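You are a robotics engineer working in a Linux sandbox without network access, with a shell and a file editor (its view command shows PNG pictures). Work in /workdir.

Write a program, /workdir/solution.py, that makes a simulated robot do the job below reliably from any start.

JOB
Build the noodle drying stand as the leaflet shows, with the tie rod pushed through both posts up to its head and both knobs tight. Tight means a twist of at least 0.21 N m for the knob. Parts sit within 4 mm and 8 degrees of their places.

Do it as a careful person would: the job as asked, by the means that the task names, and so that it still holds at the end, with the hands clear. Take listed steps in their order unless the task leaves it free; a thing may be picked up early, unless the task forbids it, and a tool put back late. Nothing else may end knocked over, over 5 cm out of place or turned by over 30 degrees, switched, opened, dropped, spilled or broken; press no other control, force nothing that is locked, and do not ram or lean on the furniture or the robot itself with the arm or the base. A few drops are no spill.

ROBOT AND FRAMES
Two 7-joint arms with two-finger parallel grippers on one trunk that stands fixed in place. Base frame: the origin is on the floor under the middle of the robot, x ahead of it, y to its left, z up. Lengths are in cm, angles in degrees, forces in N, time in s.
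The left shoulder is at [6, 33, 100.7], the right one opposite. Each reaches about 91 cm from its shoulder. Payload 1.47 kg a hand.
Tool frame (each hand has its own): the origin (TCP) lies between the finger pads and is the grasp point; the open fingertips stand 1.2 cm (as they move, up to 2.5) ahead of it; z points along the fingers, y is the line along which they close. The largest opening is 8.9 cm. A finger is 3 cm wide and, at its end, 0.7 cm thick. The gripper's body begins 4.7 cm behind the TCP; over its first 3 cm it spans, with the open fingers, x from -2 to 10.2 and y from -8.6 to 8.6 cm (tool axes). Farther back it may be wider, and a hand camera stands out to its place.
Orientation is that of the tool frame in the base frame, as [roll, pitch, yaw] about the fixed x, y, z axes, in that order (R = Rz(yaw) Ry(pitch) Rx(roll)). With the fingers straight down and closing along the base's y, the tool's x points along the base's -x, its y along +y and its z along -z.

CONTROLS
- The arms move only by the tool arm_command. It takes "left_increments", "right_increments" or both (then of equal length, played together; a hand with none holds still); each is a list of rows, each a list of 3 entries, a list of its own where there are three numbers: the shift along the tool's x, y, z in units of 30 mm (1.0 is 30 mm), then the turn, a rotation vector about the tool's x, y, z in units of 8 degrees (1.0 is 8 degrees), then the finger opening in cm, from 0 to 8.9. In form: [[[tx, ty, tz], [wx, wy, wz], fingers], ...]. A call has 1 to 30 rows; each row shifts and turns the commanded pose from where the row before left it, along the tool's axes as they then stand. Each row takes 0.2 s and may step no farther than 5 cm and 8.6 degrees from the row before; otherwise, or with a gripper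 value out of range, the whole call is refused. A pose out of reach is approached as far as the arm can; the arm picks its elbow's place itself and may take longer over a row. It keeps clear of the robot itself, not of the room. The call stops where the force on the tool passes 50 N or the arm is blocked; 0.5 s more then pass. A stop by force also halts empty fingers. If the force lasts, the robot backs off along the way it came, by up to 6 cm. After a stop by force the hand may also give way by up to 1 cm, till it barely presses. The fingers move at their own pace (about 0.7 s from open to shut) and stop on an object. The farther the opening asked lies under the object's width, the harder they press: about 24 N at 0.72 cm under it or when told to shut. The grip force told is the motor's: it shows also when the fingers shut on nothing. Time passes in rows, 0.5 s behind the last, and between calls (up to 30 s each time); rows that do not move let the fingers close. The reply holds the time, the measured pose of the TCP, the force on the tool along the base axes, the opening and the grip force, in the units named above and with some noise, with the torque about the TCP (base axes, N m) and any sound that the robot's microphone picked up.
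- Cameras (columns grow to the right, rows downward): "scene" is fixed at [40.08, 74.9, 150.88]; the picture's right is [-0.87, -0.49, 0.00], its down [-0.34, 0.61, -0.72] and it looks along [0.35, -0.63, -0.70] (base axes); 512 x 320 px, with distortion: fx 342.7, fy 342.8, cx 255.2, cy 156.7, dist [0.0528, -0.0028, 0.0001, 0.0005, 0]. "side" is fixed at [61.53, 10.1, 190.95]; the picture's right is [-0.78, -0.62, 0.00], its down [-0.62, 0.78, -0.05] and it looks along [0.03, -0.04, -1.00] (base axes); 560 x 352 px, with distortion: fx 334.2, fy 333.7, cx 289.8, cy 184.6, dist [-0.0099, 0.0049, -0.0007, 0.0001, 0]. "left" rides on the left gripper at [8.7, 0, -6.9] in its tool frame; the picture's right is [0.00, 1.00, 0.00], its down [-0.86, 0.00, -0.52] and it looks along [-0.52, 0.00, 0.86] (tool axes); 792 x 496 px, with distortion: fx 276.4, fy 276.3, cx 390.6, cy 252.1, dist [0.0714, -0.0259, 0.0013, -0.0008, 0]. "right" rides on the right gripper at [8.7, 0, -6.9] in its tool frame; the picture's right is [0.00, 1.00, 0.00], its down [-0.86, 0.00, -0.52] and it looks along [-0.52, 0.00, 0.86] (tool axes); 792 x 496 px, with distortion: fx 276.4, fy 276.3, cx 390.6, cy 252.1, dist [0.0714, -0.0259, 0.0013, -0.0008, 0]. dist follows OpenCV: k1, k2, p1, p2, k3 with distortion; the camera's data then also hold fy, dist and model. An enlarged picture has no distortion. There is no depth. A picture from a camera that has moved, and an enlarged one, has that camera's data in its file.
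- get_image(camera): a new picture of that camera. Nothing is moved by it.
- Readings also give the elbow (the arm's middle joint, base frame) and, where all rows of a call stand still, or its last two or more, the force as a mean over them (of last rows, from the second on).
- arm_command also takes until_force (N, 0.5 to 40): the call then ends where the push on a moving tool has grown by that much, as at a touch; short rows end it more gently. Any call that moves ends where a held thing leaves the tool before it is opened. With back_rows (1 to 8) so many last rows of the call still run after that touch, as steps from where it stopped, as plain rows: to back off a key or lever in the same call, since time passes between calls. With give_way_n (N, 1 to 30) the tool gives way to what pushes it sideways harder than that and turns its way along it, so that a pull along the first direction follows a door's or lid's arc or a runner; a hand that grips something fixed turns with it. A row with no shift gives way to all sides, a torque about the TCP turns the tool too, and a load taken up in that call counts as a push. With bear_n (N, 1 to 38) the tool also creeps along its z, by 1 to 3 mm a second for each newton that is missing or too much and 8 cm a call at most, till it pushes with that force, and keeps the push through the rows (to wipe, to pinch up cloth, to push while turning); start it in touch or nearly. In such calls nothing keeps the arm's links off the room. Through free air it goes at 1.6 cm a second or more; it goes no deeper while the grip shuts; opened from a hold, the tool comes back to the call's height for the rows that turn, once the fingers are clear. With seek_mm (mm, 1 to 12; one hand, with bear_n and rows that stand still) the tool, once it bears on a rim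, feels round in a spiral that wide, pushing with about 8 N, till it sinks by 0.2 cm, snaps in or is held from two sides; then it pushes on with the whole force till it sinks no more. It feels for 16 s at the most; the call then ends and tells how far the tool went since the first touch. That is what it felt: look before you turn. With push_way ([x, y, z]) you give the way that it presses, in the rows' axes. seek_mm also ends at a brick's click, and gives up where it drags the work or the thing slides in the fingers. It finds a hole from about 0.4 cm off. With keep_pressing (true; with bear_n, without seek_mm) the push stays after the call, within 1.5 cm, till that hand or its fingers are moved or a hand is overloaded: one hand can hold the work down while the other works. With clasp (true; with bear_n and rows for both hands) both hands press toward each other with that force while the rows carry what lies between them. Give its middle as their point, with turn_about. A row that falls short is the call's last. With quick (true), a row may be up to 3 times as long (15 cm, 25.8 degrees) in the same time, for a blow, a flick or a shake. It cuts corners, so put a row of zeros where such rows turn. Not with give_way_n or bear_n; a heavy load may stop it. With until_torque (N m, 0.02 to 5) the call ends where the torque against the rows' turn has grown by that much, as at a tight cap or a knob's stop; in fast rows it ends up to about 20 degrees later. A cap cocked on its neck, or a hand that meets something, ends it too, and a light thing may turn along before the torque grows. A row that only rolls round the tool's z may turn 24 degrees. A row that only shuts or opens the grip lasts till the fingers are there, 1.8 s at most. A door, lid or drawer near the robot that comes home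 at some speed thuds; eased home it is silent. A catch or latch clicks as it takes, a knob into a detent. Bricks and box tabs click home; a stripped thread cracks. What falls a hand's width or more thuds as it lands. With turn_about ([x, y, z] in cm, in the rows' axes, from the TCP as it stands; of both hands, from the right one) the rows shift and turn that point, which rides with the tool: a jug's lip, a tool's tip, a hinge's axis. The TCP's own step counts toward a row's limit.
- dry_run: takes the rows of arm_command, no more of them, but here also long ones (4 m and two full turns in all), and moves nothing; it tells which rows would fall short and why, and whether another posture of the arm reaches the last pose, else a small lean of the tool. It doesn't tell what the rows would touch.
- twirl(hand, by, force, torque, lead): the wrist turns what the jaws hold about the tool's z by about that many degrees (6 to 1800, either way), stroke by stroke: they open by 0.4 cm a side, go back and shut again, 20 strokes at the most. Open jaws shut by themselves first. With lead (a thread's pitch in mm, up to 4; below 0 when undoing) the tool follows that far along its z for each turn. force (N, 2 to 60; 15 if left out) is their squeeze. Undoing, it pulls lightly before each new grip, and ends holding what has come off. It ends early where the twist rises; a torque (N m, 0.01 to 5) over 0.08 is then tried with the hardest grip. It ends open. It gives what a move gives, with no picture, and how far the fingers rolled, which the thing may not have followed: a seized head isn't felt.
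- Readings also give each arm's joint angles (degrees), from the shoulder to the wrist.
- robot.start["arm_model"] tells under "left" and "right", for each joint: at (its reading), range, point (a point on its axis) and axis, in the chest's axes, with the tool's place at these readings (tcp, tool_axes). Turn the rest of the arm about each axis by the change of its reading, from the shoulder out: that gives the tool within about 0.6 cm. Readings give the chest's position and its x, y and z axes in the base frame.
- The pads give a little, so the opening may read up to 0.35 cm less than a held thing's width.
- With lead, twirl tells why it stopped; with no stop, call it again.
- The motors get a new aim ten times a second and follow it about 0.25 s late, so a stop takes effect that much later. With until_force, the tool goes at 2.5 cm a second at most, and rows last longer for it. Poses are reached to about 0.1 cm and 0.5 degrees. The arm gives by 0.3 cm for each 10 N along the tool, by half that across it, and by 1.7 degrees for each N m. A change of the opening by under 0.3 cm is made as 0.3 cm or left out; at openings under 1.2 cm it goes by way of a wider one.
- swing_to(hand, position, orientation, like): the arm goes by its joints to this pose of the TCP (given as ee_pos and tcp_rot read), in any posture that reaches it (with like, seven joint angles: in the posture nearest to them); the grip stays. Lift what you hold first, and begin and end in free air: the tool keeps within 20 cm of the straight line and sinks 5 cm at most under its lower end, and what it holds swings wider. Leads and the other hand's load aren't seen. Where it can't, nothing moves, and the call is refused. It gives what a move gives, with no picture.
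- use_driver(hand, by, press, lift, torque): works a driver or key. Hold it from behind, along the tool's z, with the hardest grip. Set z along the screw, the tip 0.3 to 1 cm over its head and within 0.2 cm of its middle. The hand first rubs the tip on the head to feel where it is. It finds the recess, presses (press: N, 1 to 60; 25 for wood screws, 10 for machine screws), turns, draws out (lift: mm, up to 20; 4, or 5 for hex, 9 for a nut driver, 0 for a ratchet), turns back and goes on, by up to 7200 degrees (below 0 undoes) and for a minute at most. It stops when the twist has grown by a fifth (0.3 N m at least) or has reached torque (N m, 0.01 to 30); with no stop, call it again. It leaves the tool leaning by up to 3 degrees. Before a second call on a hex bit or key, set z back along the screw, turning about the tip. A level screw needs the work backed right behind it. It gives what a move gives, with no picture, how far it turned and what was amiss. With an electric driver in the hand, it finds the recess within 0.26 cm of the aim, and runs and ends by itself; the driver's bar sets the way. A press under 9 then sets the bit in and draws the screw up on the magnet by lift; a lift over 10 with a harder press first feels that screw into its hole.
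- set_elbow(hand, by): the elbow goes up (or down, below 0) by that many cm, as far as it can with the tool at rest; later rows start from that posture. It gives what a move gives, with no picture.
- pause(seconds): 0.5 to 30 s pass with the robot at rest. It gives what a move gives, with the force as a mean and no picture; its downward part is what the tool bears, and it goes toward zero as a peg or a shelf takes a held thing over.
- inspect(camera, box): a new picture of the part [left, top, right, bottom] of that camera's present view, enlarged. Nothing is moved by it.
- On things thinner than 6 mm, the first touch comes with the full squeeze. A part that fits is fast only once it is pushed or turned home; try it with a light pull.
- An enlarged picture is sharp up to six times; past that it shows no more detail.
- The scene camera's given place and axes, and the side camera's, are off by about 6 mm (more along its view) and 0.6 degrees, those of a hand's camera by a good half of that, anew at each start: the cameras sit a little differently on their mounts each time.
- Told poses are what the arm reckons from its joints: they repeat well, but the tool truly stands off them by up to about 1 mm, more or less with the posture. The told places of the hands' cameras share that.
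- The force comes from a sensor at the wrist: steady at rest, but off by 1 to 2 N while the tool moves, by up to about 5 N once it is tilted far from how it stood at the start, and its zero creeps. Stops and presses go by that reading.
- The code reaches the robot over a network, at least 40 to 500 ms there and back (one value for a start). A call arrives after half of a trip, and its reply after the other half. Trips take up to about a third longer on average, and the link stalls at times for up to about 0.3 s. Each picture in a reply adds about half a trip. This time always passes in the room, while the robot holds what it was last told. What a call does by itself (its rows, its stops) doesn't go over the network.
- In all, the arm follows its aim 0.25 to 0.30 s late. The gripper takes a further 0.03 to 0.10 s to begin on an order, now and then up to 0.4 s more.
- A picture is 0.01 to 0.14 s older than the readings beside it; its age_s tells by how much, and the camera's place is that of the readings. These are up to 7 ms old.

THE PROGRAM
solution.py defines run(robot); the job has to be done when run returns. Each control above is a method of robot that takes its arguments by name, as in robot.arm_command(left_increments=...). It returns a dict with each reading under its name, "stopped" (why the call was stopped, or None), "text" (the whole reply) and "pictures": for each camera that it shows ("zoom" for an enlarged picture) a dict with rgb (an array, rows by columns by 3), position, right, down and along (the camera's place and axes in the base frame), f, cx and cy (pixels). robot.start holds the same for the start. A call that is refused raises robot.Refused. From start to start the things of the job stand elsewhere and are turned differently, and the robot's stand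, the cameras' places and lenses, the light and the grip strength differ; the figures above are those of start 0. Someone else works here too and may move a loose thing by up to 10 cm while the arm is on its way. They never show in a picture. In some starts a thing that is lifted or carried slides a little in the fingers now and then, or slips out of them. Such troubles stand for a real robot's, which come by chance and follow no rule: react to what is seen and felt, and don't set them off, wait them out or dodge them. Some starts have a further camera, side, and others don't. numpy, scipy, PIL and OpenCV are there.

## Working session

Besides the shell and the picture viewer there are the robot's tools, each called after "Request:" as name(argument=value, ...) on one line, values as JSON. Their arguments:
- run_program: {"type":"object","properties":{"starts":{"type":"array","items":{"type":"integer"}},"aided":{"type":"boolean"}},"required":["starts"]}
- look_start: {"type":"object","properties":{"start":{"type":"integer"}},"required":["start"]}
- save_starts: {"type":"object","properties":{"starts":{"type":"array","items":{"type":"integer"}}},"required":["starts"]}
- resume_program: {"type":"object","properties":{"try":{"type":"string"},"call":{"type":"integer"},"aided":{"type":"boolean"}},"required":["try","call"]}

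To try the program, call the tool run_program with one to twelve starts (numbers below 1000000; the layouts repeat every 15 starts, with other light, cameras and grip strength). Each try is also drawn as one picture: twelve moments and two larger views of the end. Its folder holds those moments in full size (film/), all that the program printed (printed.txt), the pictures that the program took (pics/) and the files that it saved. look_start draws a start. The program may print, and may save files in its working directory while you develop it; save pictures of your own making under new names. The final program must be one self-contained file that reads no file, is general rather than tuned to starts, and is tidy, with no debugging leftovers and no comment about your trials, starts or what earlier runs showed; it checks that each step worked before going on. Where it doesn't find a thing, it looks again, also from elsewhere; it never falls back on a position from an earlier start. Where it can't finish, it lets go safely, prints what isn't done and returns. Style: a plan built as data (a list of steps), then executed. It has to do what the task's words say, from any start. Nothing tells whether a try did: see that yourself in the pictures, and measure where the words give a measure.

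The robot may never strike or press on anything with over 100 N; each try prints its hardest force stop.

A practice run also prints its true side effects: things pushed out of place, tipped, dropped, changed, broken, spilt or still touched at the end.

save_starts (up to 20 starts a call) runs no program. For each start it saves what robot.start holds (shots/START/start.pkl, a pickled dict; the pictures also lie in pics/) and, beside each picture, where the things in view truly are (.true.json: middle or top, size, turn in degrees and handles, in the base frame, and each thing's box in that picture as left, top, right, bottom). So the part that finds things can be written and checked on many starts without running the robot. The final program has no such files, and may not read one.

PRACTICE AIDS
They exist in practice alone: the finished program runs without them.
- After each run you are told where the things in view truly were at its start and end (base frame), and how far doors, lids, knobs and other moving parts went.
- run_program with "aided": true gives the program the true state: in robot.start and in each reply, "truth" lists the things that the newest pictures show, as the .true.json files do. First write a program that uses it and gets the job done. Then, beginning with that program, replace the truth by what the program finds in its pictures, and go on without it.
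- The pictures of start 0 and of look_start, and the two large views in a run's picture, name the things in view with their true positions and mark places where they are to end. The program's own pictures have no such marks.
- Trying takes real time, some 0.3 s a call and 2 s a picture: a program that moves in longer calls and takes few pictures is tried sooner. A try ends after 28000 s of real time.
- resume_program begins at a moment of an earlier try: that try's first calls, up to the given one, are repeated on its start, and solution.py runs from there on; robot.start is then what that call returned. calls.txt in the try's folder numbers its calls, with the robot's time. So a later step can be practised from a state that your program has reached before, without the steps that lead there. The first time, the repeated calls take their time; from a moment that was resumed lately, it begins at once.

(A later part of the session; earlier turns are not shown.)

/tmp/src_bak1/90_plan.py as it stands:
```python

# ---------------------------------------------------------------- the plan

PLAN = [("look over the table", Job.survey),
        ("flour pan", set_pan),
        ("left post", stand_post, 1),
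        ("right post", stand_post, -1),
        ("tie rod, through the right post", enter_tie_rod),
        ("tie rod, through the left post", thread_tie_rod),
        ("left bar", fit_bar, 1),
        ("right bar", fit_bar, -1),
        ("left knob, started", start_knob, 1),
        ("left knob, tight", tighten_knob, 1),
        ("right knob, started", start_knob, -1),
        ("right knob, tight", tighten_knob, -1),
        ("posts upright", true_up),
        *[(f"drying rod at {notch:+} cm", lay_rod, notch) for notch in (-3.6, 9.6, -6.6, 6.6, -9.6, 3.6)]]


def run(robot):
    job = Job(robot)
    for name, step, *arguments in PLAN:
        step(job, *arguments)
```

Request:
run_program(starts=[177,178,179,180,181,182,183,184,185,186,187,188], aided=true)

```text
start 177: the program ran to its end; ended at 1302 s after 665 calls; force stops 0; side effects: none; picture: runs/049_start177/film.png
truly, at the start (base frame, cm): base board middle [69.5, 2.4, 75.7], turned -90.0 degrees; post middle [67.2, -20.0, 75.1], turned -90.0 degrees; notched bar middle [75.1, -31.5, 75.0], turned -86.0 degrees; post middle [68.9, -26.1, 75.1], turned -87.0 degrees; notched bar middle [69.6, -37.8, 75.0], turned -92.0 degrees; tie rod middle [80.7, -45.1, 75.8], turned -79.0 degrees; drying rod middle [74.7, 47.6, 75.8], turned -99.0 degrees; drying rod middle [74.1, 43.5, 75.8], turned -99.0 degrees; drying rod middle [73.4, 39.4, 75.8], turned -99.0 degrees; drying rod middle [72.7, 35.1, 75.8], turned -99.0 degrees; drying rod middle [72.0, 31.1, 75.8], turned -99.0 degrees; drying rod middle [71.3, 26.8, 75.8], turned -99.0 degrees; flour pan middle [85.6, -5.9, 75.1], turned -85.0 degrees; knob middle [56.4, 8.2, 75.1], turned -109.0 degrees; knob middle [57.4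, -8.4, 75.1], turned -98.0 degrees; rod holder middle [73.0, 37.3, 74.9], turned -99.0 degrees
truly, at the end (base frame, cm): base board middle [69.5, 2.4, 75.7], turned -90.0 degrees; post middle [69.6, 15.4, 86.1], turned -90.0 degrees; notched bar middle [69.6, 15.4, 94.9], turned -91.0 degrees; post middle [69.5, -10.6, 86.1], turned -89.0 degrees; notched bar middle [69.5, -10.6, 94.9], turned -90.0 degrees; tie rod middle [69.6, 1.8, 84.3], turned 0.0 degrees; drying rod middle [73.2, 2.3, 95.5], turned 180.0 degrees; drying rod middle [60.0, 2.3, 95.5], turned 180.0 degrees; drying rod middle [76.2, 2.3, 95.5], turned -180.0 degrees; drying rod middle [62.9, 2.4, 95.5], turned 180.0 degrees; drying rod middle [79.1, 2.2, 95.5], turned 180.0 degrees; drying rod middle [65.9, 2.4, 95.5], turned 180.0 degrees; flour pan middle [69.6, 2.4, 78.0], turned -90.0 degrees; knob middle [69.6, 15.4, 97.0], turned -54.0 degrees; knob middle [69.5, -10.6, 97.0], turned -56.0 degrees
The stand is built.
end at call 665 t 1302 cpu 146

start 178: the program ran to its end; ended at 1459 s after 673 calls; force stops 0; side effects: none; picture: runs/049_start178/film.png
truly, at the start (base frame, cm): base board middle [69.2, 2.3, 75.7], turned -90.0 degrees; post middle [77.5, -19.3, 75.1], turned -81.0 degrees; notched bar middle [72.4, -31.7, 75.0], turned -95.0 degrees; post middle [73.5, -26.1, 75.1], turned -91.0 degrees; notched bar middle [71.3, -36.8, 75.0], turned -90.0 degrees; tie rod middle [69.8, -44.4, 75.8], turned -77.0 degrees; drying rod middle [74.1, 44.9, 75.8], turned -80.0 degrees; drying rod middle [74.9, 40.8, 75.8], turned -80.0 degrees; drying rod middle [75.6, 36.7, 75.8], turned -80.0 degrees; drying rod middle [76.4, 32.5, 75.8], turned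 -80.0 degrees; drying rod middle [77.1, 28.5, 75.8], turned -80.0 degrees; drying rod middle [77.9, 24.2, 75.8], turned -80.0 degrees; flour pan middle [83.7, 9.1, 75.1], turned -89.0 degrees; knob middle [56.4, 6.9, 75.1], turned -62.0 degrees; knob middle [57.1, -10.1, 75.1], turned -89.0 degrees
truly, at the end (base frame, cm): base board middle [69.2, 2.3, 75.7], turned -90.0 degrees; post middle [69.2, 15.3, 86.1], turned -90.0 degrees; notched bar middle [69.2, 15.3, 94.9], turned -90.0 degrees; post middle [69.3, -10.6, 86.1], turned -90.0 degrees; notched bar middle [69.3, -10.6, 94.9], turned -90.0 degrees; tie rod middle [69.2, 1.7, 84.3], turned 0.0 degrees; drying rod middle [72.8, 2.4, 95.5], turned -180.0 degrees; drying rod middle [59.7, 2.3, 95.5], turned -180.0 degrees; drying rod middle [75.9, 2.5, 95.5], turned -180.0 degrees; drying rod middle [62.6, 2.3, 95.5], turned -180.0 degrees; drying rod middle [78.8, 2.6, 95.5], turned -180.0 degrees; drying rod middle [65.6, 2.3, 95.5], turned -180.0 degrees; flour pan middle [69.4, 2.4, 78.0], turned -90.0 degrees; knob middle [69.2, 15.4, 97.0], turned -7.0 degrees; knob middle [69.3, -10.6, 97.0], turned -47.0 degrees
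The stand is built.
end at call 673 t 1459 cpu 131

start 179: the program ran to its end; ended at 1382 s after 706 calls; force stops 0; side effects: none; picture: runs/049_start179/film.png
truly, at the start (base frame, cm): base board middle [70.6, 2.3, 75.7], turned -93.0 degrees; post middle [71.8, -20.8, 75.1], turned -91.0 degrees; notched bar middle [72.2, -31.4, 75.0], turned -87.0 degrees; post middle [72.2, -26.1, 75.1], turned -88.0 degrees; notched bar middle [71.0, -37.6, 75.0], turned -88.0 degrees; tie rod middle [80.3, -47.3, 75.8], turned -81.0 degrees; drying rod middle [74.8, 46.8, 75.8], turned -81.0 degrees; drying rod middle [75.5, 42.8, 75.8], turned -81.0 degrees; drying rod middle [76.1, 38.6, 75.8], turned -81.0 degrees; drying rod middle [76.7, 34.4, 75.8], turned -81.0 degrees; drying rod middle [77.4, 30.3, 75.8], turned -81.0 degrees; drying rod middle [78.0, 26.1, 75.8], turned -81.0 degrees; flour pan middle [86.7, 2.6, 75.1], turned -84.0 degrees; knob middle [58.8, 3.0, 75.1], turned -100.0 degrees; knob middle [56.3, -8.8, 75.1], turned -124.0 degrees
truly, at the end (base frame, cm): base board middle [70.6, 2.3, 75.7], turned -94.0 degrees; post middle [71.4, 15.3, 86.1], turned -93.0 degrees; notched bar middle [71.4, 15.3, 94.9], turned -93.0 degrees; post middle [69.9, -10.6, 86.1], turned -93.0 degrees; notched bar middle [69.8, -10.7, 94.9], turned -93.0 degrees; tie rod middle [70.6, 1.7, 84.3], turned -3.0 degrees; drying rod middle [74.3, 2.1, 95.5], turned 177.0 degrees; drying rod middle [61.1, 3.0, 95.5], turned 177.0 degrees; drying rod middle [77.2, 1.9, 95.5], turned 177.0 degrees; drying rod middle [64.1, 2.7, 95.5], turned 177.0 degrees; drying rod middle [80.2, 1.6, 95.5], turned 177.0 degrees; drying rod middle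 [67.0, 2.6, 95.5], turned 176.0 degrees; flour pan middle [70.6, 2.2, 78.0], turned -94.0 degrees; knob middle [71.4, 15.3, 97.0], turned -39.0 degrees; knob middle [69.9, -10.6, 97.0], turned -94.0 degrees
tie rod through the right post: the tie rod slipped out of the fingers
   at call 121
The stand is built.
end at call 706 t 1382 cpu 157

start 180: the program ran to its end; ended at 1418 s after 706 calls; force stops 0; side effects: none; picture: runs/049_start180/film.png
truly, at the start (base frame, cm): base board middle [70.9, 2.5, 75.7], turned -87.0 degrees; post middle [67.5, -19.5, 75.1], turned -87.0 degrees; notched bar middle [79.6, -29.6, 75.0], turned -86.0 degrees; post middle [70.1, -24.3, 75.1], turned -91.0 degrees; notched bar middle [74.7, -34.6, 75.0], turned -89.0 degrees; tie rod middle [71.9, -44.0, 75.8], turned -99.0 degrees; drying rod middle [73.2, 44.5, 75.8], turned -97.0 degrees; drying rod middle [72.6, 40.4, 75.8], turned -97.0 degrees; drying rod middle [72.1, 36.3, 75.8], turned -97.0 degrees; drying rod middle [71.5, 32.0, 75.8], turned -97.0 degrees; drying rod middle [71.0, 27.9, 75.8], turned -97.0 degrees; drying rod middle [70.4, 23.7, 75.8], turned -97.0 degrees; flour pan middle [86.5, 4.2, 75.1], turned -89.0 degrees; knob middle [59.0, 15.1, 75.1], turned -80.0 degrees; knob middle [56.8, -1.3, 75.1], turned -95.0 degrees
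truly, at the end (base frame, cm): base board middle [70.9, 2.5, 75.7], turned -87.0 degrees; post middle [70.2, 15.5, 86.1], turned -87.0 degrees; notched bar middle [70.2, 15.5, 94.9], turned -87.0 degrees; post middle [71.6, -10.4, 86.1], turned -86.0 degrees; notched bar middle [71.7, -10.5, 94.9], turned -87.0 degrees; tie rod middle [70.9, 1.9, 84.3], turned 3.0 degrees; drying rod middle [74.6, 2.7, 95.5], turned -177.0 degrees; drying rod middle [61.4, 1.9, 95.5], turned -177.0 degrees; drying rod middle [77.5, 3.1, 95.5], turned -177.0 degrees; drying rod middle [64.3, 2.2, 95.5], turned -177.0 degrees; drying rod middle [80.5, 3.0, 95.5], turned -177.0 degrees; drying rod middle [67.3, 2.2, 95.5], turned -177.0 degrees; flour pan middle [71.0, 2.5, 78.0], turned -87.0 degrees; knob middle [70.2, 15.5, 97.0], turned -33.0 degrees; knob middle [71.6, -10.4, 97.0], turned -62.0 degrees
The stand is built.
end at call 706 t 1418 cpu 137

start 181: the program ran to its end; ended at 1432 s after 724 calls; force stops 0; side effects: none; picture: runs/049_start181/film.png
truly, at the start (base frame, cm): base board middle [70.9, -0.9, 75.7], turned -88.0 degrees; post middle [73.4, -21.2, 75.1], turned -88.0 degrees; notched bar middle [71.2, -32.0, 75.0], turned -93.0 degrees; post middle [71.0, -27.2, 75.1], turned -89.0 degrees; notched bar middle [65.4, -38.7, 75.0], turned -87.0 degrees; tie rod middle [70.2, -47.3, 75.8], turned -101.0 degrees; drying rod middle [69.6, 47.3, 75.8], turned -88.0 degrees; drying rod middle [69.8, 43.2, 75.8], turned -88.0 degrees; drying rod middle [69.9, 39.0, 75.8], turned -88.0 degrees; drying rod middle [70.1, 34.7, 75.8], turned -88.0 degrees; drying rod middle [70.2, 30.6, 75.8], turned -88.0 degrees; drying rod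 middle [70.4, 26.3, 75.8], turned -88.0 degrees; flour pan middle [86.7, 11.2, 75.1], turned -87.0 degrees; knob middle [58.2, 6.5, 75.1], turned -77.0 degrees; knob middle [58.9, -2.9, 75.1], turned -103.0 degrees
truly, at the end (base frame, cm): base board middle [70.9, -0.9, 75.7], turned -88.0 degrees; post middle [70.5, 12.1, 86.1], turned -88.0 degrees; notched bar middle [70.5, 12.1, 94.9], turned -88.0 degrees; post middle [71.5, -13.8, 86.1], turned -88.0 degrees; notched bar middle [71.4, -13.8, 94.9], turned -88.0 degrees; tie rod middle [71.0, -1.5, 84.3], turned 2.0 degrees; drying rod middle [74.6, -0.7, 95.5], turned -178.0 degrees; drying rod middle [61.4, -1.2, 95.5], turned -178.0 degrees; drying rod middle [77.5, -0.4, 95.5], turned -178.0 degrees; drying rod middle [64.3, -1.2, 95.5], turned -178.0 degrees; drying rod middle [80.5, -0.6, 95.5], turned -178.0 degrees; drying rod middle [67.4, -1.1, 95.5], turned -178.0 degrees; flour pan middle [71.0, -0.9, 78.0], turned -88.0 degrees; knob middle [70.5, 12.1, 97.0], turned -25.0 degrees; knob middle [71.5, -13.8, 97.0], turned -72.0 degrees
flour pan: the pan slipped out of the fingers
   at call 37
drying rod at -3.6 cm: the rod slipped out of the fingers
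   at call 547
The stand is built.
end at call 723 t 1432 cpu 150

start 182: the program ran to its end; ended at 1560 s after 714 calls; force stops 0; side effects: none; picture: runs/049_start182/film.png
truly, at the start (base frame, cm): base board middle [70.9, -1.1, 75.7], turned -87.0 degrees; post middle [70.3, -21.5, 75.1], turned -86.0 degrees; notched bar middle [77.2, -31.6, 75.0], turned -91.0 degrees; post middle [69.7, -26.8, 75.1], turned -89.0 degrees; notched bar middle [77.1, -37.4, 75.0], turned -91.0 degrees; tie rod middle [74.5, -45.1, 75.8], turned -103.0 degrees; drying rod middle [73.5, 41.2, 75.8], turned -89.0 degrees; drying rod middle [73.6, 37.1, 75.8], turned -89.0 degrees; drying rod middle [73.7, 32.9, 75.8], turned -89.0 degrees; drying rod middle [73.8, 28.6, 75.8], turned -89.0 degrees; drying rod middle [73.9, 24.5, 75.8], turned -89.0 degrees; drying rod middle [74.0, 20.2, 75.8], turned -89.0 degrees; flour pan middle [86.8, 5.6, 75.1], turned -95.0 degrees; knob middle [57.7, 2.9, 75.1], turned -92.0 degrees; knob middle [58.6, -6.1, 75.1], turned -119.0 degrees
truly, at the end (base frame, cm): base board middle [70.9, -1.1, 75.7], turned -87.0 degrees; post middle [70.2, 11.9, 86.1], turned -87.0 degrees; notched bar middle [70.2, 11.9, 94.9], turned -87.0 degrees; post middle [71.6, -14.0, 86.1], turned -86.0 degrees; notched bar middle [71.6, -14.0, 94.9], turned -87.0 degrees; tie rod middle [71.0, -1.6, 84.3], turned 3.0 degrees; drying rod middle [74.6, -0.9, 95.5], turned -177.0 degrees; drying rod middle [61.3, -1.5, 95.5], turned -177.0 degrees; drying rod middle [77.4, -0.8, 95.5], turned -177.0 degrees; drying rod middle [64.3, -1.5, 95.5], turned -177.0 degrees; drying rod middle [80.5, -0.6, 95.5], turned -177.0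 degrees; drying rod middle [67.2, -1.2, 95.5], turned -177.0 degrees; flour pan middle [70.9, -1.0, 78.0], turned -87.0 degrees; knob middle [70.2, 11.9, 97.0], turned -41.0 degrees; knob middle [71.6, -14.0, 97.0], turned -88.0 degrees
left knob on its stud: the knob is not seen where it should be
   at call 267
The stand is built.
end at call 714 t 1560 cpu 153

start 183: the program ran to its end; ended at 1444 s after 746 calls; force stops 0; side effects: none; picture: runs/049_start183/film.png
truly, at the start (base frame, cm): base board middle [70.7, 0.8, 75.7], turned -88.0 degrees; post middle [70.9, -19.6, 75.1], turned -83.0 degrees; notched bar middle [72.2, -31.3, 75.0], turned -89.0 degrees; post middle [68.3, -26.2, 75.1], turned -85.0 degrees; notched bar middle [74.6, -39.1, 75.0], turned -91.0 degrees; tie rod middle [72.2, -45.6, 75.8], turned -99.0 degrees; drying rod middle [76.0, 44.5, 75.8], turned -107.0 degrees; drying rod middle [74.8, 40.5, 75.8], turned -107.0 degrees; drying rod middle [73.6, 36.5, 75.8], turned -107.0 degrees; drying rod middle [72.4, 32.4, 75.8], turned -107.0 degrees; drying rod middle [71.2, 28.4, 75.8], turned -107.0 degrees; drying rod middle [69.9, 24.3, 75.8], turned -107.0 degrees; flour pan middle [88.0, 3.7, 75.1], turned -87.0 degrees; knob middle [58.6, 10.7, 75.1], turned -98.0 degrees; knob middle [56.5, -1.0, 75.1], turned -82.0 degrees
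truly, at the end (base frame, cm): base board middle [70.7, 0.8, 75.7], turned -88.0 degrees; post middle [70.1, 13.7, 86.1], turned -88.0 degrees; notched bar middle [70.1, 13.7, 94.9], turned -88.0 degrees; post middle [71.2, -12.2, 86.1], turned -87.0 degrees; notched bar middle [71.2, -12.2, 94.9], turned -88.0 degrees; tie rod middle [70.7, 0.2, 84.3], turned 2.0 degrees; drying rod middle [74.3, 0.8, 95.5], turned -178.0 degrees; drying rod middle [61.1, 0.5, 95.5], turned -178.0 degrees; drying rod middle [77.2, 1.1, 95.5], turned -178.0 degrees; drying rod middle [64.1, 0.5, 95.5], turned -178.0 degrees; drying rod middle [80.2, 1.1, 95.5], turned -177.0 degrees; drying rod middle [67.1, 0.6, 95.5], turned -178.0 degrees; flour pan middle [70.7, 0.7, 78.0], turned -87.0 degrees; knob middle [70.1, 13.7, 97.0], turned -44.0 degrees; knob middle [71.2, -12.2, 97.0], turned -50.0 degrees
left bar: the bar slipped out of the fingers
   at call 206
right bar: the bar slipped out of the fingers
   at call 266
left knob on its stud: the knob slipped out of the fingers
   at call 322
The stand is built.
end at call 745 t 1444 cpu 163

start 184: the program ran to its end; ended at 1425 s after 739 calls; force stops 0; side effects: none; picture: runs/049_start184/film.png
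truly, at the start (base frame, cm): base board middle [70.7, 1.3, 75.7], turned -90.0 degrees; post middle [66.0, -17.5, 75.1], turned -90.0 degrees; notched bar middle [70.8, -31.5, 75.0], turned -90.0 degrees; post middle [73.5, -25.7, 75.1], turned -100.0 degrees; notched bar middle [68.6, -38.6, 75.0], turned -106.0 degrees; tie rod middle [76.8, -46.5, 75.8], turned -89.0 degrees; drying rod middle [74.7, 46.7, 75.8], turned -86.0 degrees; drying rod middle [75.0, 42.6, 75.8], turned -86.0 degrees; drying rod middle [75.3, 38.4, 75.8], turned -86.0 degrees; drying rod middle [75.6, 34.1, 75.8], turned -86.0 degrees; drying rod middle [75.9, 30.0, 75.8], turned -86.0 degrees; drying rod middle [76.2, 25.7, 75.8], turned -86.0 degrees; flour pan middle [85.8, -5.2, 75.1], turned -90.0 degrees; knob middle [56.8, 2.8, 75.1], turned -72.0 degrees; knob middle [57.0, 8.7, 75.1], turned -98.0 degrees
truly, at the end (base frame, cm): base board middle [70.7, 1.3, 75.7], turned -90.0 degrees; post middle [70.6, -11.7, 86.1], turned -90.0 degrees; notched bar middle [70.8, 14.3, 94.9], turned -91.0 degrees; post middle [70.8, 14.3, 86.1], turned -90.0 degrees; notched bar middle [70.6, -11.7, 94.9], turned -91.0 degrees; tie rod middle [70.7, 0.7, 84.3], turned -1.0 degrees; drying rod middle [74.3, 1.3, 95.5], turned 179.0 degrees; drying rod middle [61.2, 1.4, 95.5], turned 180.0 degrees; drying rod middle [77.4, 1.3, 95.5], turned 180.0 degrees; drying rod middle [64.1, 1.3, 95.5], turned 180.0 degrees; drying rod middle [80.3, 1.3, 95.5], turned 180.0 degrees; drying rod middle [67.1, 1.3, 95.5], turned 180.0 degrees; flour pan middle [70.7, 1.4, 78.0], turned -90.0 degrees; knob middle [70.6, -11.7, 97.0], turned -43.0 degrees; knob middle [70.8, 14.3, 97.0], turned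 -45.0 degrees
drying rod at +6.6 cm: the rod slipped out of the fingers
   at call 609
The stand is built.
end at call 739 t 1424 cpu 154

start 185: the program ran to its end; ended at 1621 s after 781 calls; force stops 0; side effects: none; picture: runs/049_start185/film.png
truly, at the start (base frame, cm): base board middle [70.6, 2.5, 75.7], turned -87.0 degrees; post middle [68.7, -17.3, 75.1], turned -90.0 degrees; notched bar middle [65.6, -32.1, 75.0], turned -91.0 degrees; post middle [73.2, -24.7, 75.1], turned -93.0 degrees; notched bar middle [76.2, -38.8, 75.0], turned -86.0 degrees; tie rod middle [72.2, -45.8, 75.8], turned -83.0 degrees; drying rod middle [71.4, 45.9, 75.8], turned -74.0 degrees; drying rod middle [72.5, 41.9, 75.8], turned -74.0 degrees; drying rod middle [73.6, 37.9, 75.8], turned -74.0 degrees; drying rod middle [74.8, 33.8, 75.8], turned -74.0 degrees; drying rod middle [75.9, 29.8, 75.8], turned -74.0 degrees; drying rod middle [77.1, 25.7, 75.8], turned -74.0 degrees; flour pan middle [88.8, -7.4, 75.1], turned -90.0 degrees; knob middle [56.9, 10.1, 75.1], turned -77.0 degrees; knob middle [56.1, 0.9, 75.1], turned -110.0 degrees; rod holder middle [74.2, 35.8, 74.9], turned -74.0 degrees
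truly, at the end (base frame, cm): base board middle [70.6, 2.5, 75.7], turned -87.0 degrees; post middle [70.1, 15.5, 86.1], turned -88.0 degrees; notched bar middle [70.1, 15.5, 94.9], turned -87.0 degrees; post middle [71.2, -10.5, 86.1], turned -87.0 degrees; notched bar middle [71.2, -10.5, 94.9], turned -88.0 degrees; tie rod middle [70.7, 1.9, 84.3], turned 2.0 degrees; drying rod middle [74.2, 2.5, 95.5], turned -178.0 degrees; drying rod middle [61.1, 2.1, 95.5], turned -177.0 degrees; drying rod middle [77.3, 2.8, 95.5], turned -178.0 degrees; drying rod middle [64.1, 2.2, 95.5], turned -177.0 degrees; drying rod middle [80.2, 2.9, 95.5], turned -177.0 degrees; drying rod middle [67.0, 2.4, 95.5], turned -178.0 degrees; flour pan middle [70.8, 2.4, 78.0], turned -87.0 degrees; knob middle [70.1, 15.5, 97.0], turned -24.0 degrees; knob middle [71.2, -10.5, 97.0], turned -81.0 degrees
flour pan: the pan slipped out of the fingers
   at call 38
tie rod through the right post: the tie rod slipped out of the fingers
   at call 144
left bar: the bar slipped out of the fingers
   at call 270
drying rod at +3.6 cm: the rod slipped out of the fingers
   at call 721
The stand is built.
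end at call 781 t 1621 cpu 182

start 186: the program ran to its end; ended at 1294 s after 671 calls; force stops 0; side effects: none; picture: runs/049_start186/film.png
truly, at the start (base frame, cm): base board middle [70.6, 1.9, 75.7], turned -94.0 degrees; post middle [65.4, -21.5, 75.1], turned -88.0 degrees; notched bar middle [70.8, -31.5, 75.0], turned -90.0 degrees; post middle [71.8, -26.5, 75.1], turned -92.0 degrees; notched bar middle [68.8, -36.8, 75.0], turned -90.0 degrees; tie rod middle [73.6, -43.6, 75.8], turned -83.0 degrees; drying rod middle [76.9, 46.3, 75.8], turned -89.0 degrees; drying rod middle [77.0, 42.2, 75.8], turned -89.0 degrees; drying rod middle [77.1, 38.0, 75.8], turned -89.0 degrees; drying rod middle [77.1, 33.7, 75.8], turned -89.0 degrees; drying rod middle [77.2, 29.6, 75.8], turned -89.0 degrees; drying rod middle [77.2, 25.3, 75.8], turned -89.0 degrees; flour pan middle [86.6, -5.8, 75.1], turned -86.0 degrees; knob middle [57.5, 5.1, 75.1], turned -85.0 degrees; knob middle [56.6, -7.2, 75.1], turned -56.0 degrees
truly, at the end (base frame, cm): base board middle [70.6, 1.9, 75.7], turned -94.0 degrees; post middle [71.6, 14.8, 86.1], turned -94.0 degrees; notched bar middle [71.6, 14.8, 94.9], turned -94.0 degrees; post middle [69.6, -11.1, 86.1], turned -94.0 degrees; notched bar middle [69.6, -11.1, 94.9], turned -95.0 degrees; tie rod middle [70.6, 1.3, 84.3], turned -4.0 degrees; drying rod middle [74.2, 1.6, 95.5], turned 176.0 degrees; drying rod middle [61.1, 2.6, 95.5], turned 176.0 degrees; drying rod middle [77.2, 1.4, 95.5], turned 176.0 degrees; drying rod middle [64.0, 2.4, 95.5], turned 176.0 degrees; drying rod middle [80.2, 1.1, 95.5], turned 176.0 degrees; drying rod middle [66.9, 2.1, 95.5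], turned 176.0 degrees; flour pan middle [70.7, 1.9, 78.0], turned -94.0 degrees; knob middle [71.6, 14.8, 97.0], turned -29.0 degrees; knob middle [69.6, -11.1, 97.0], turned -21.0 degrees
The stand is built.
end at call 671 t 1294 cpu 128

start 187: the program ran to its end; ended at 1417 s after 684 calls; force stops 0; side effects: none; picture: runs/049_start187/film.png
truly, at the start (base frame, cm): base board middle [70.4, 2.3, 75.7], turned -86.0 degrees; post middle [72.2, -20.5, 75.1], turned -85.0 degrees; notched bar middle [72.2, -32.7, 75.0], turned -89.0 degrees; post middle [67.3, -26.5, 75.1], turned -89.0 degrees; notched bar middle [71.7, -37.1, 75.0], turned -89.0 degrees; tie rod middle [73.4, -45.9, 75.8], turned -75.0 degrees; drying rod middle [77.2, 45.0, 75.8], turned -94.0 degrees; drying rod middle [76.9, 40.9, 75.8], turned -94.0 degrees; drying rod middle [76.6, 36.7, 75.8], turned -94.0 degrees; drying rod middle [76.4, 32.4, 75.8], turned -94.0 degrees; drying rod middle [76.1, 28.3, 75.8], turned -94.0 degrees; drying rod middle [75.8, 24.0, 75.8], turned -94.0 degrees; flour pan middle [86.6, 3.3, 75.1], turned -85.0 degrees; knob middle [58.0, 7.0, 75.1], turned -93.0 degrees; knob middle [55.5, -2.9, 75.1], turned -81.0 degrees; rod holder middle [76.5, 34.6, 74.9], turned -94.0 degrees
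truly, at the end (base frame, cm): base board middle [70.4, 2.3, 75.7], turned -86.0 degrees; post middle [69.4, 15.2, 86.1], turned -86.0 degrees; notched bar middle [69.4, 15.2, 94.9], turned -86.0 degrees; post middle [71.4, -10.7, 86.1], turned -85.0 degrees; notched bar middle [71.4, -10.7, 94.9], turned -85.0 degrees; tie rod middle [70.4, 1.7, 84.3], turned 5.0 degrees; drying rod middle [74.0, 2.6, 95.5], turned -176.0 degrees; drying rod middle [60.8, 1.7, 95.5], turned -175.0 degrees; drying rod middle [77.0, 2.9, 95.5], turned -176.0 degrees; drying rod middle [63.8, 1.8, 95.5], turned -176.0 degrees; drying rod middle [79.9, 3.0, 95.5], turned -175.0 degrees; drying rod middle [66.8, 2.0, 95.5], turned -175.0 degrees; flour pan middle [70.4, 2.2, 78.0], turned -86.0 degrees; knob middle [69.4, 15.2, 97.0], turned -62.0 degrees; knob middle [71.4, -10.7, 97.0], turned -45.0 degrees
left post: the post is not seen where it should be
   at call 59
The stand is built.
end at call 684 t 1417 cpu 140

start 188: the program ran to its end; ended at 1355 s after 679 calls; force stops 0; side effects: none; picture: runs/049_start188/film.png
truly, at the start (base frame, cm): base board middle [69.1, 0.5, 75.7], turned -89.0 degrees; post middle [64.8, -20.1, 75.1], turned -95.0 degrees; notched bar middle [71.5, -31.7, 75.0], turned -91.0 degrees; post middle [67.6, -26.5, 75.1], turned -94.0 degrees; notched bar middle [75.8, -37.1, 75.0], turned -86.0 degrees; tie rod middle [81.8, -46.7, 75.8], turned -78.0 degrees; drying rod middle [69.6, 42.4, 75.8], turned -83.0 degrees; drying rod middle [70.1, 38.3, 75.8], turned -83.0 degrees; drying rod middle [70.7, 34.1, 75.8], turned -83.0 degrees; drying rod middle [71.2, 29.9, 75.8], turned -83.0 degrees; drying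 rod middle [71.7, 25.8, 75.8], turned -83.0 degrees; drying rod middle [72.3, 21.6, 75.8], turned -83.0 degrees; flour pan middle [86.2, 3.9, 75.1], turned -103.0 degrees; knob middle [57.0, 1.7, 75.1], turned -91.0 degrees; knob middle [56.3, -4.8, 75.1], turned -97.0 degrees
truly, at the end (base frame, cm): base board middle [69.1, 0.5, 75.7], turned -89.0 degrees; post middle [69.0, 13.5, 86.1], turned -90.0 degrees; notched bar middle [69.0, 13.5, 94.9], turned -90.0 degrees; post middle [69.3, -12.5, 86.1], turned -88.0 degrees; notched bar middle [69.3, -12.5, 94.9], turned -89.0 degrees; tie rod middle [69.1, -0.2, 84.3], turned 1.0 degrees; drying rod middle [72.8, 0.4, 95.5], turned -179.0 degrees; drying rod middle [59.6, 0.3, 95.5], turned -180.0 degrees; drying rod middle [75.7, 0.5, 95.5], turned -179.0 degrees; drying rod middle [62.5, 0.4, 95.5], turned -179.0 degrees; drying rod middle [78.7, 0.5, 95.5], turned -179.0 degrees; drying rod middle [65.5, 0.4, 95.5], turned -179.0 degrees; flour pan middle [69.2, 0.4, 78.0], turned -89.0 degrees; knob middle [69.0, 13.5, 97.0], turned -20.0 degrees; knob middle [69.3, -12.5, 97.0], turned -61.0 degrees
The stand is built.
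end at call 679 t 1355 cpu 126
```

```bash
cd /workdir && ls && wc -l src/*.py && cat build.sh dbuild.sh && cat src/90_plan.py && grep -n "note(" src/*.py | wc -l
```

```text
__pycache__
bak
build.sh
dbuild.sh
dev
lay.py
pics
runs
shots
solution.py
src
start0
   110 src/10_geom.py
   192 src/20_models.py
   228 src/30_vision.py
   151 src/35_search.py
   171 src/40_motion.py
   289 src/50_job.py
   341 src/55_handling.py
   283 src/60_steps.py
   206 src/65_knobs.py
    58 src/90_plan.py
  2029 total
#!/bin/bash
# usage: build.sh [extra dev files]  -> solution.py
cd /workdir; cat src/*.py "$@" > solution.py; python3 -m py_compile solution.py
#!/bin/bash
# usage: dbuild.sh [state file to resume or -] [stop step] [snaps 0/1] [extra file]
cd /workdir; R=None; [ -n "$1" ] && [ "$1" != "-" ] && R="'/workdir/$1'"
echo "RESUME=$R; STOP=${2:-99}; SNAPS=${3:-1}" > /tmp/cfg.py
./build.sh /tmp/cfg.py dev/hooks.py dev/devrun.py $4


# ---------------------------------------------------------------- the plan

ATTEMPTS = 8

# Each step: what it is for, the key under which it counts as done, and the function with its arguments.
PLAN = [("look over the table", "survey", Job.survey),
        ("flour pan", "pan", set_pan),
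        ("left post", ("post", 1), stand_post, 1),
        ("right post", ("post", -1), stand_post, -1),
        ("tie rod through the right post", "tie rod", enter_tie_rod),
        ("tie rod through the left post", "threaded", thread_tie_rod),
        ("tie rod up to its head", "tied", seat_tie_rod),
        ("left bar", ("bar", 1), fit_bar, 1),
        ("right bar", ("bar", -1), fit_bar, -1),
        ("left knob on its stud", ("knob", 1), start_knob, 1),
        ("left knob tight", ("tight", 1), tighten_knob, 1),
        ("right knob on its stud", ("knob", -1), start_knob, -1),
        ("right knob tight", ("tight", -1), tighten_knob, -1),
        ("posts upright", "upright", true_up),
        ("tie rod still up to its head", "still tied", seat_tie_rod),
        # In this order the rods keep the stand in balance, and the fingers have room beside each.
        *[(f"drying rod at {notch:+} cm", ("rod", notch), lay_rod, notch)
          for notch in (-3.6, 9.6, -6.6, 6.6, -9.6, 3.6)],
        ("last look, hands clear", "clear", inspect_stand)]


def run(robot):
    carry_out(Job(robot))


def carry_out(job):
    failures, troubled = collections.Counter(), False
    while pending := [step for step in PLAN if step[1] not in job.done]:
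        name, key, action, *arguments = pending[0]
        try:
            if troubled:
                job.clear_away()
                if "survey" in job.done:
                    job.take_another_look()
                troubled = False
                continue
            note("step", job, name)
            action(job, *arguments)
            job.done.add(key)
        except Trouble as trouble:
            print(f"{name}: {trouble}")
            note("trouble", trouble)
            failures[key] += 1
            job.setbacks += 1
            troubled = True
            if failures[key] == ATTEMPTS:
                with contextlib.suppress(Trouble):
                    job.clear_away()
                print("Not done:", ", ".join(step[0] for step in pending))
                return
    print("The stand is built.")
22
```

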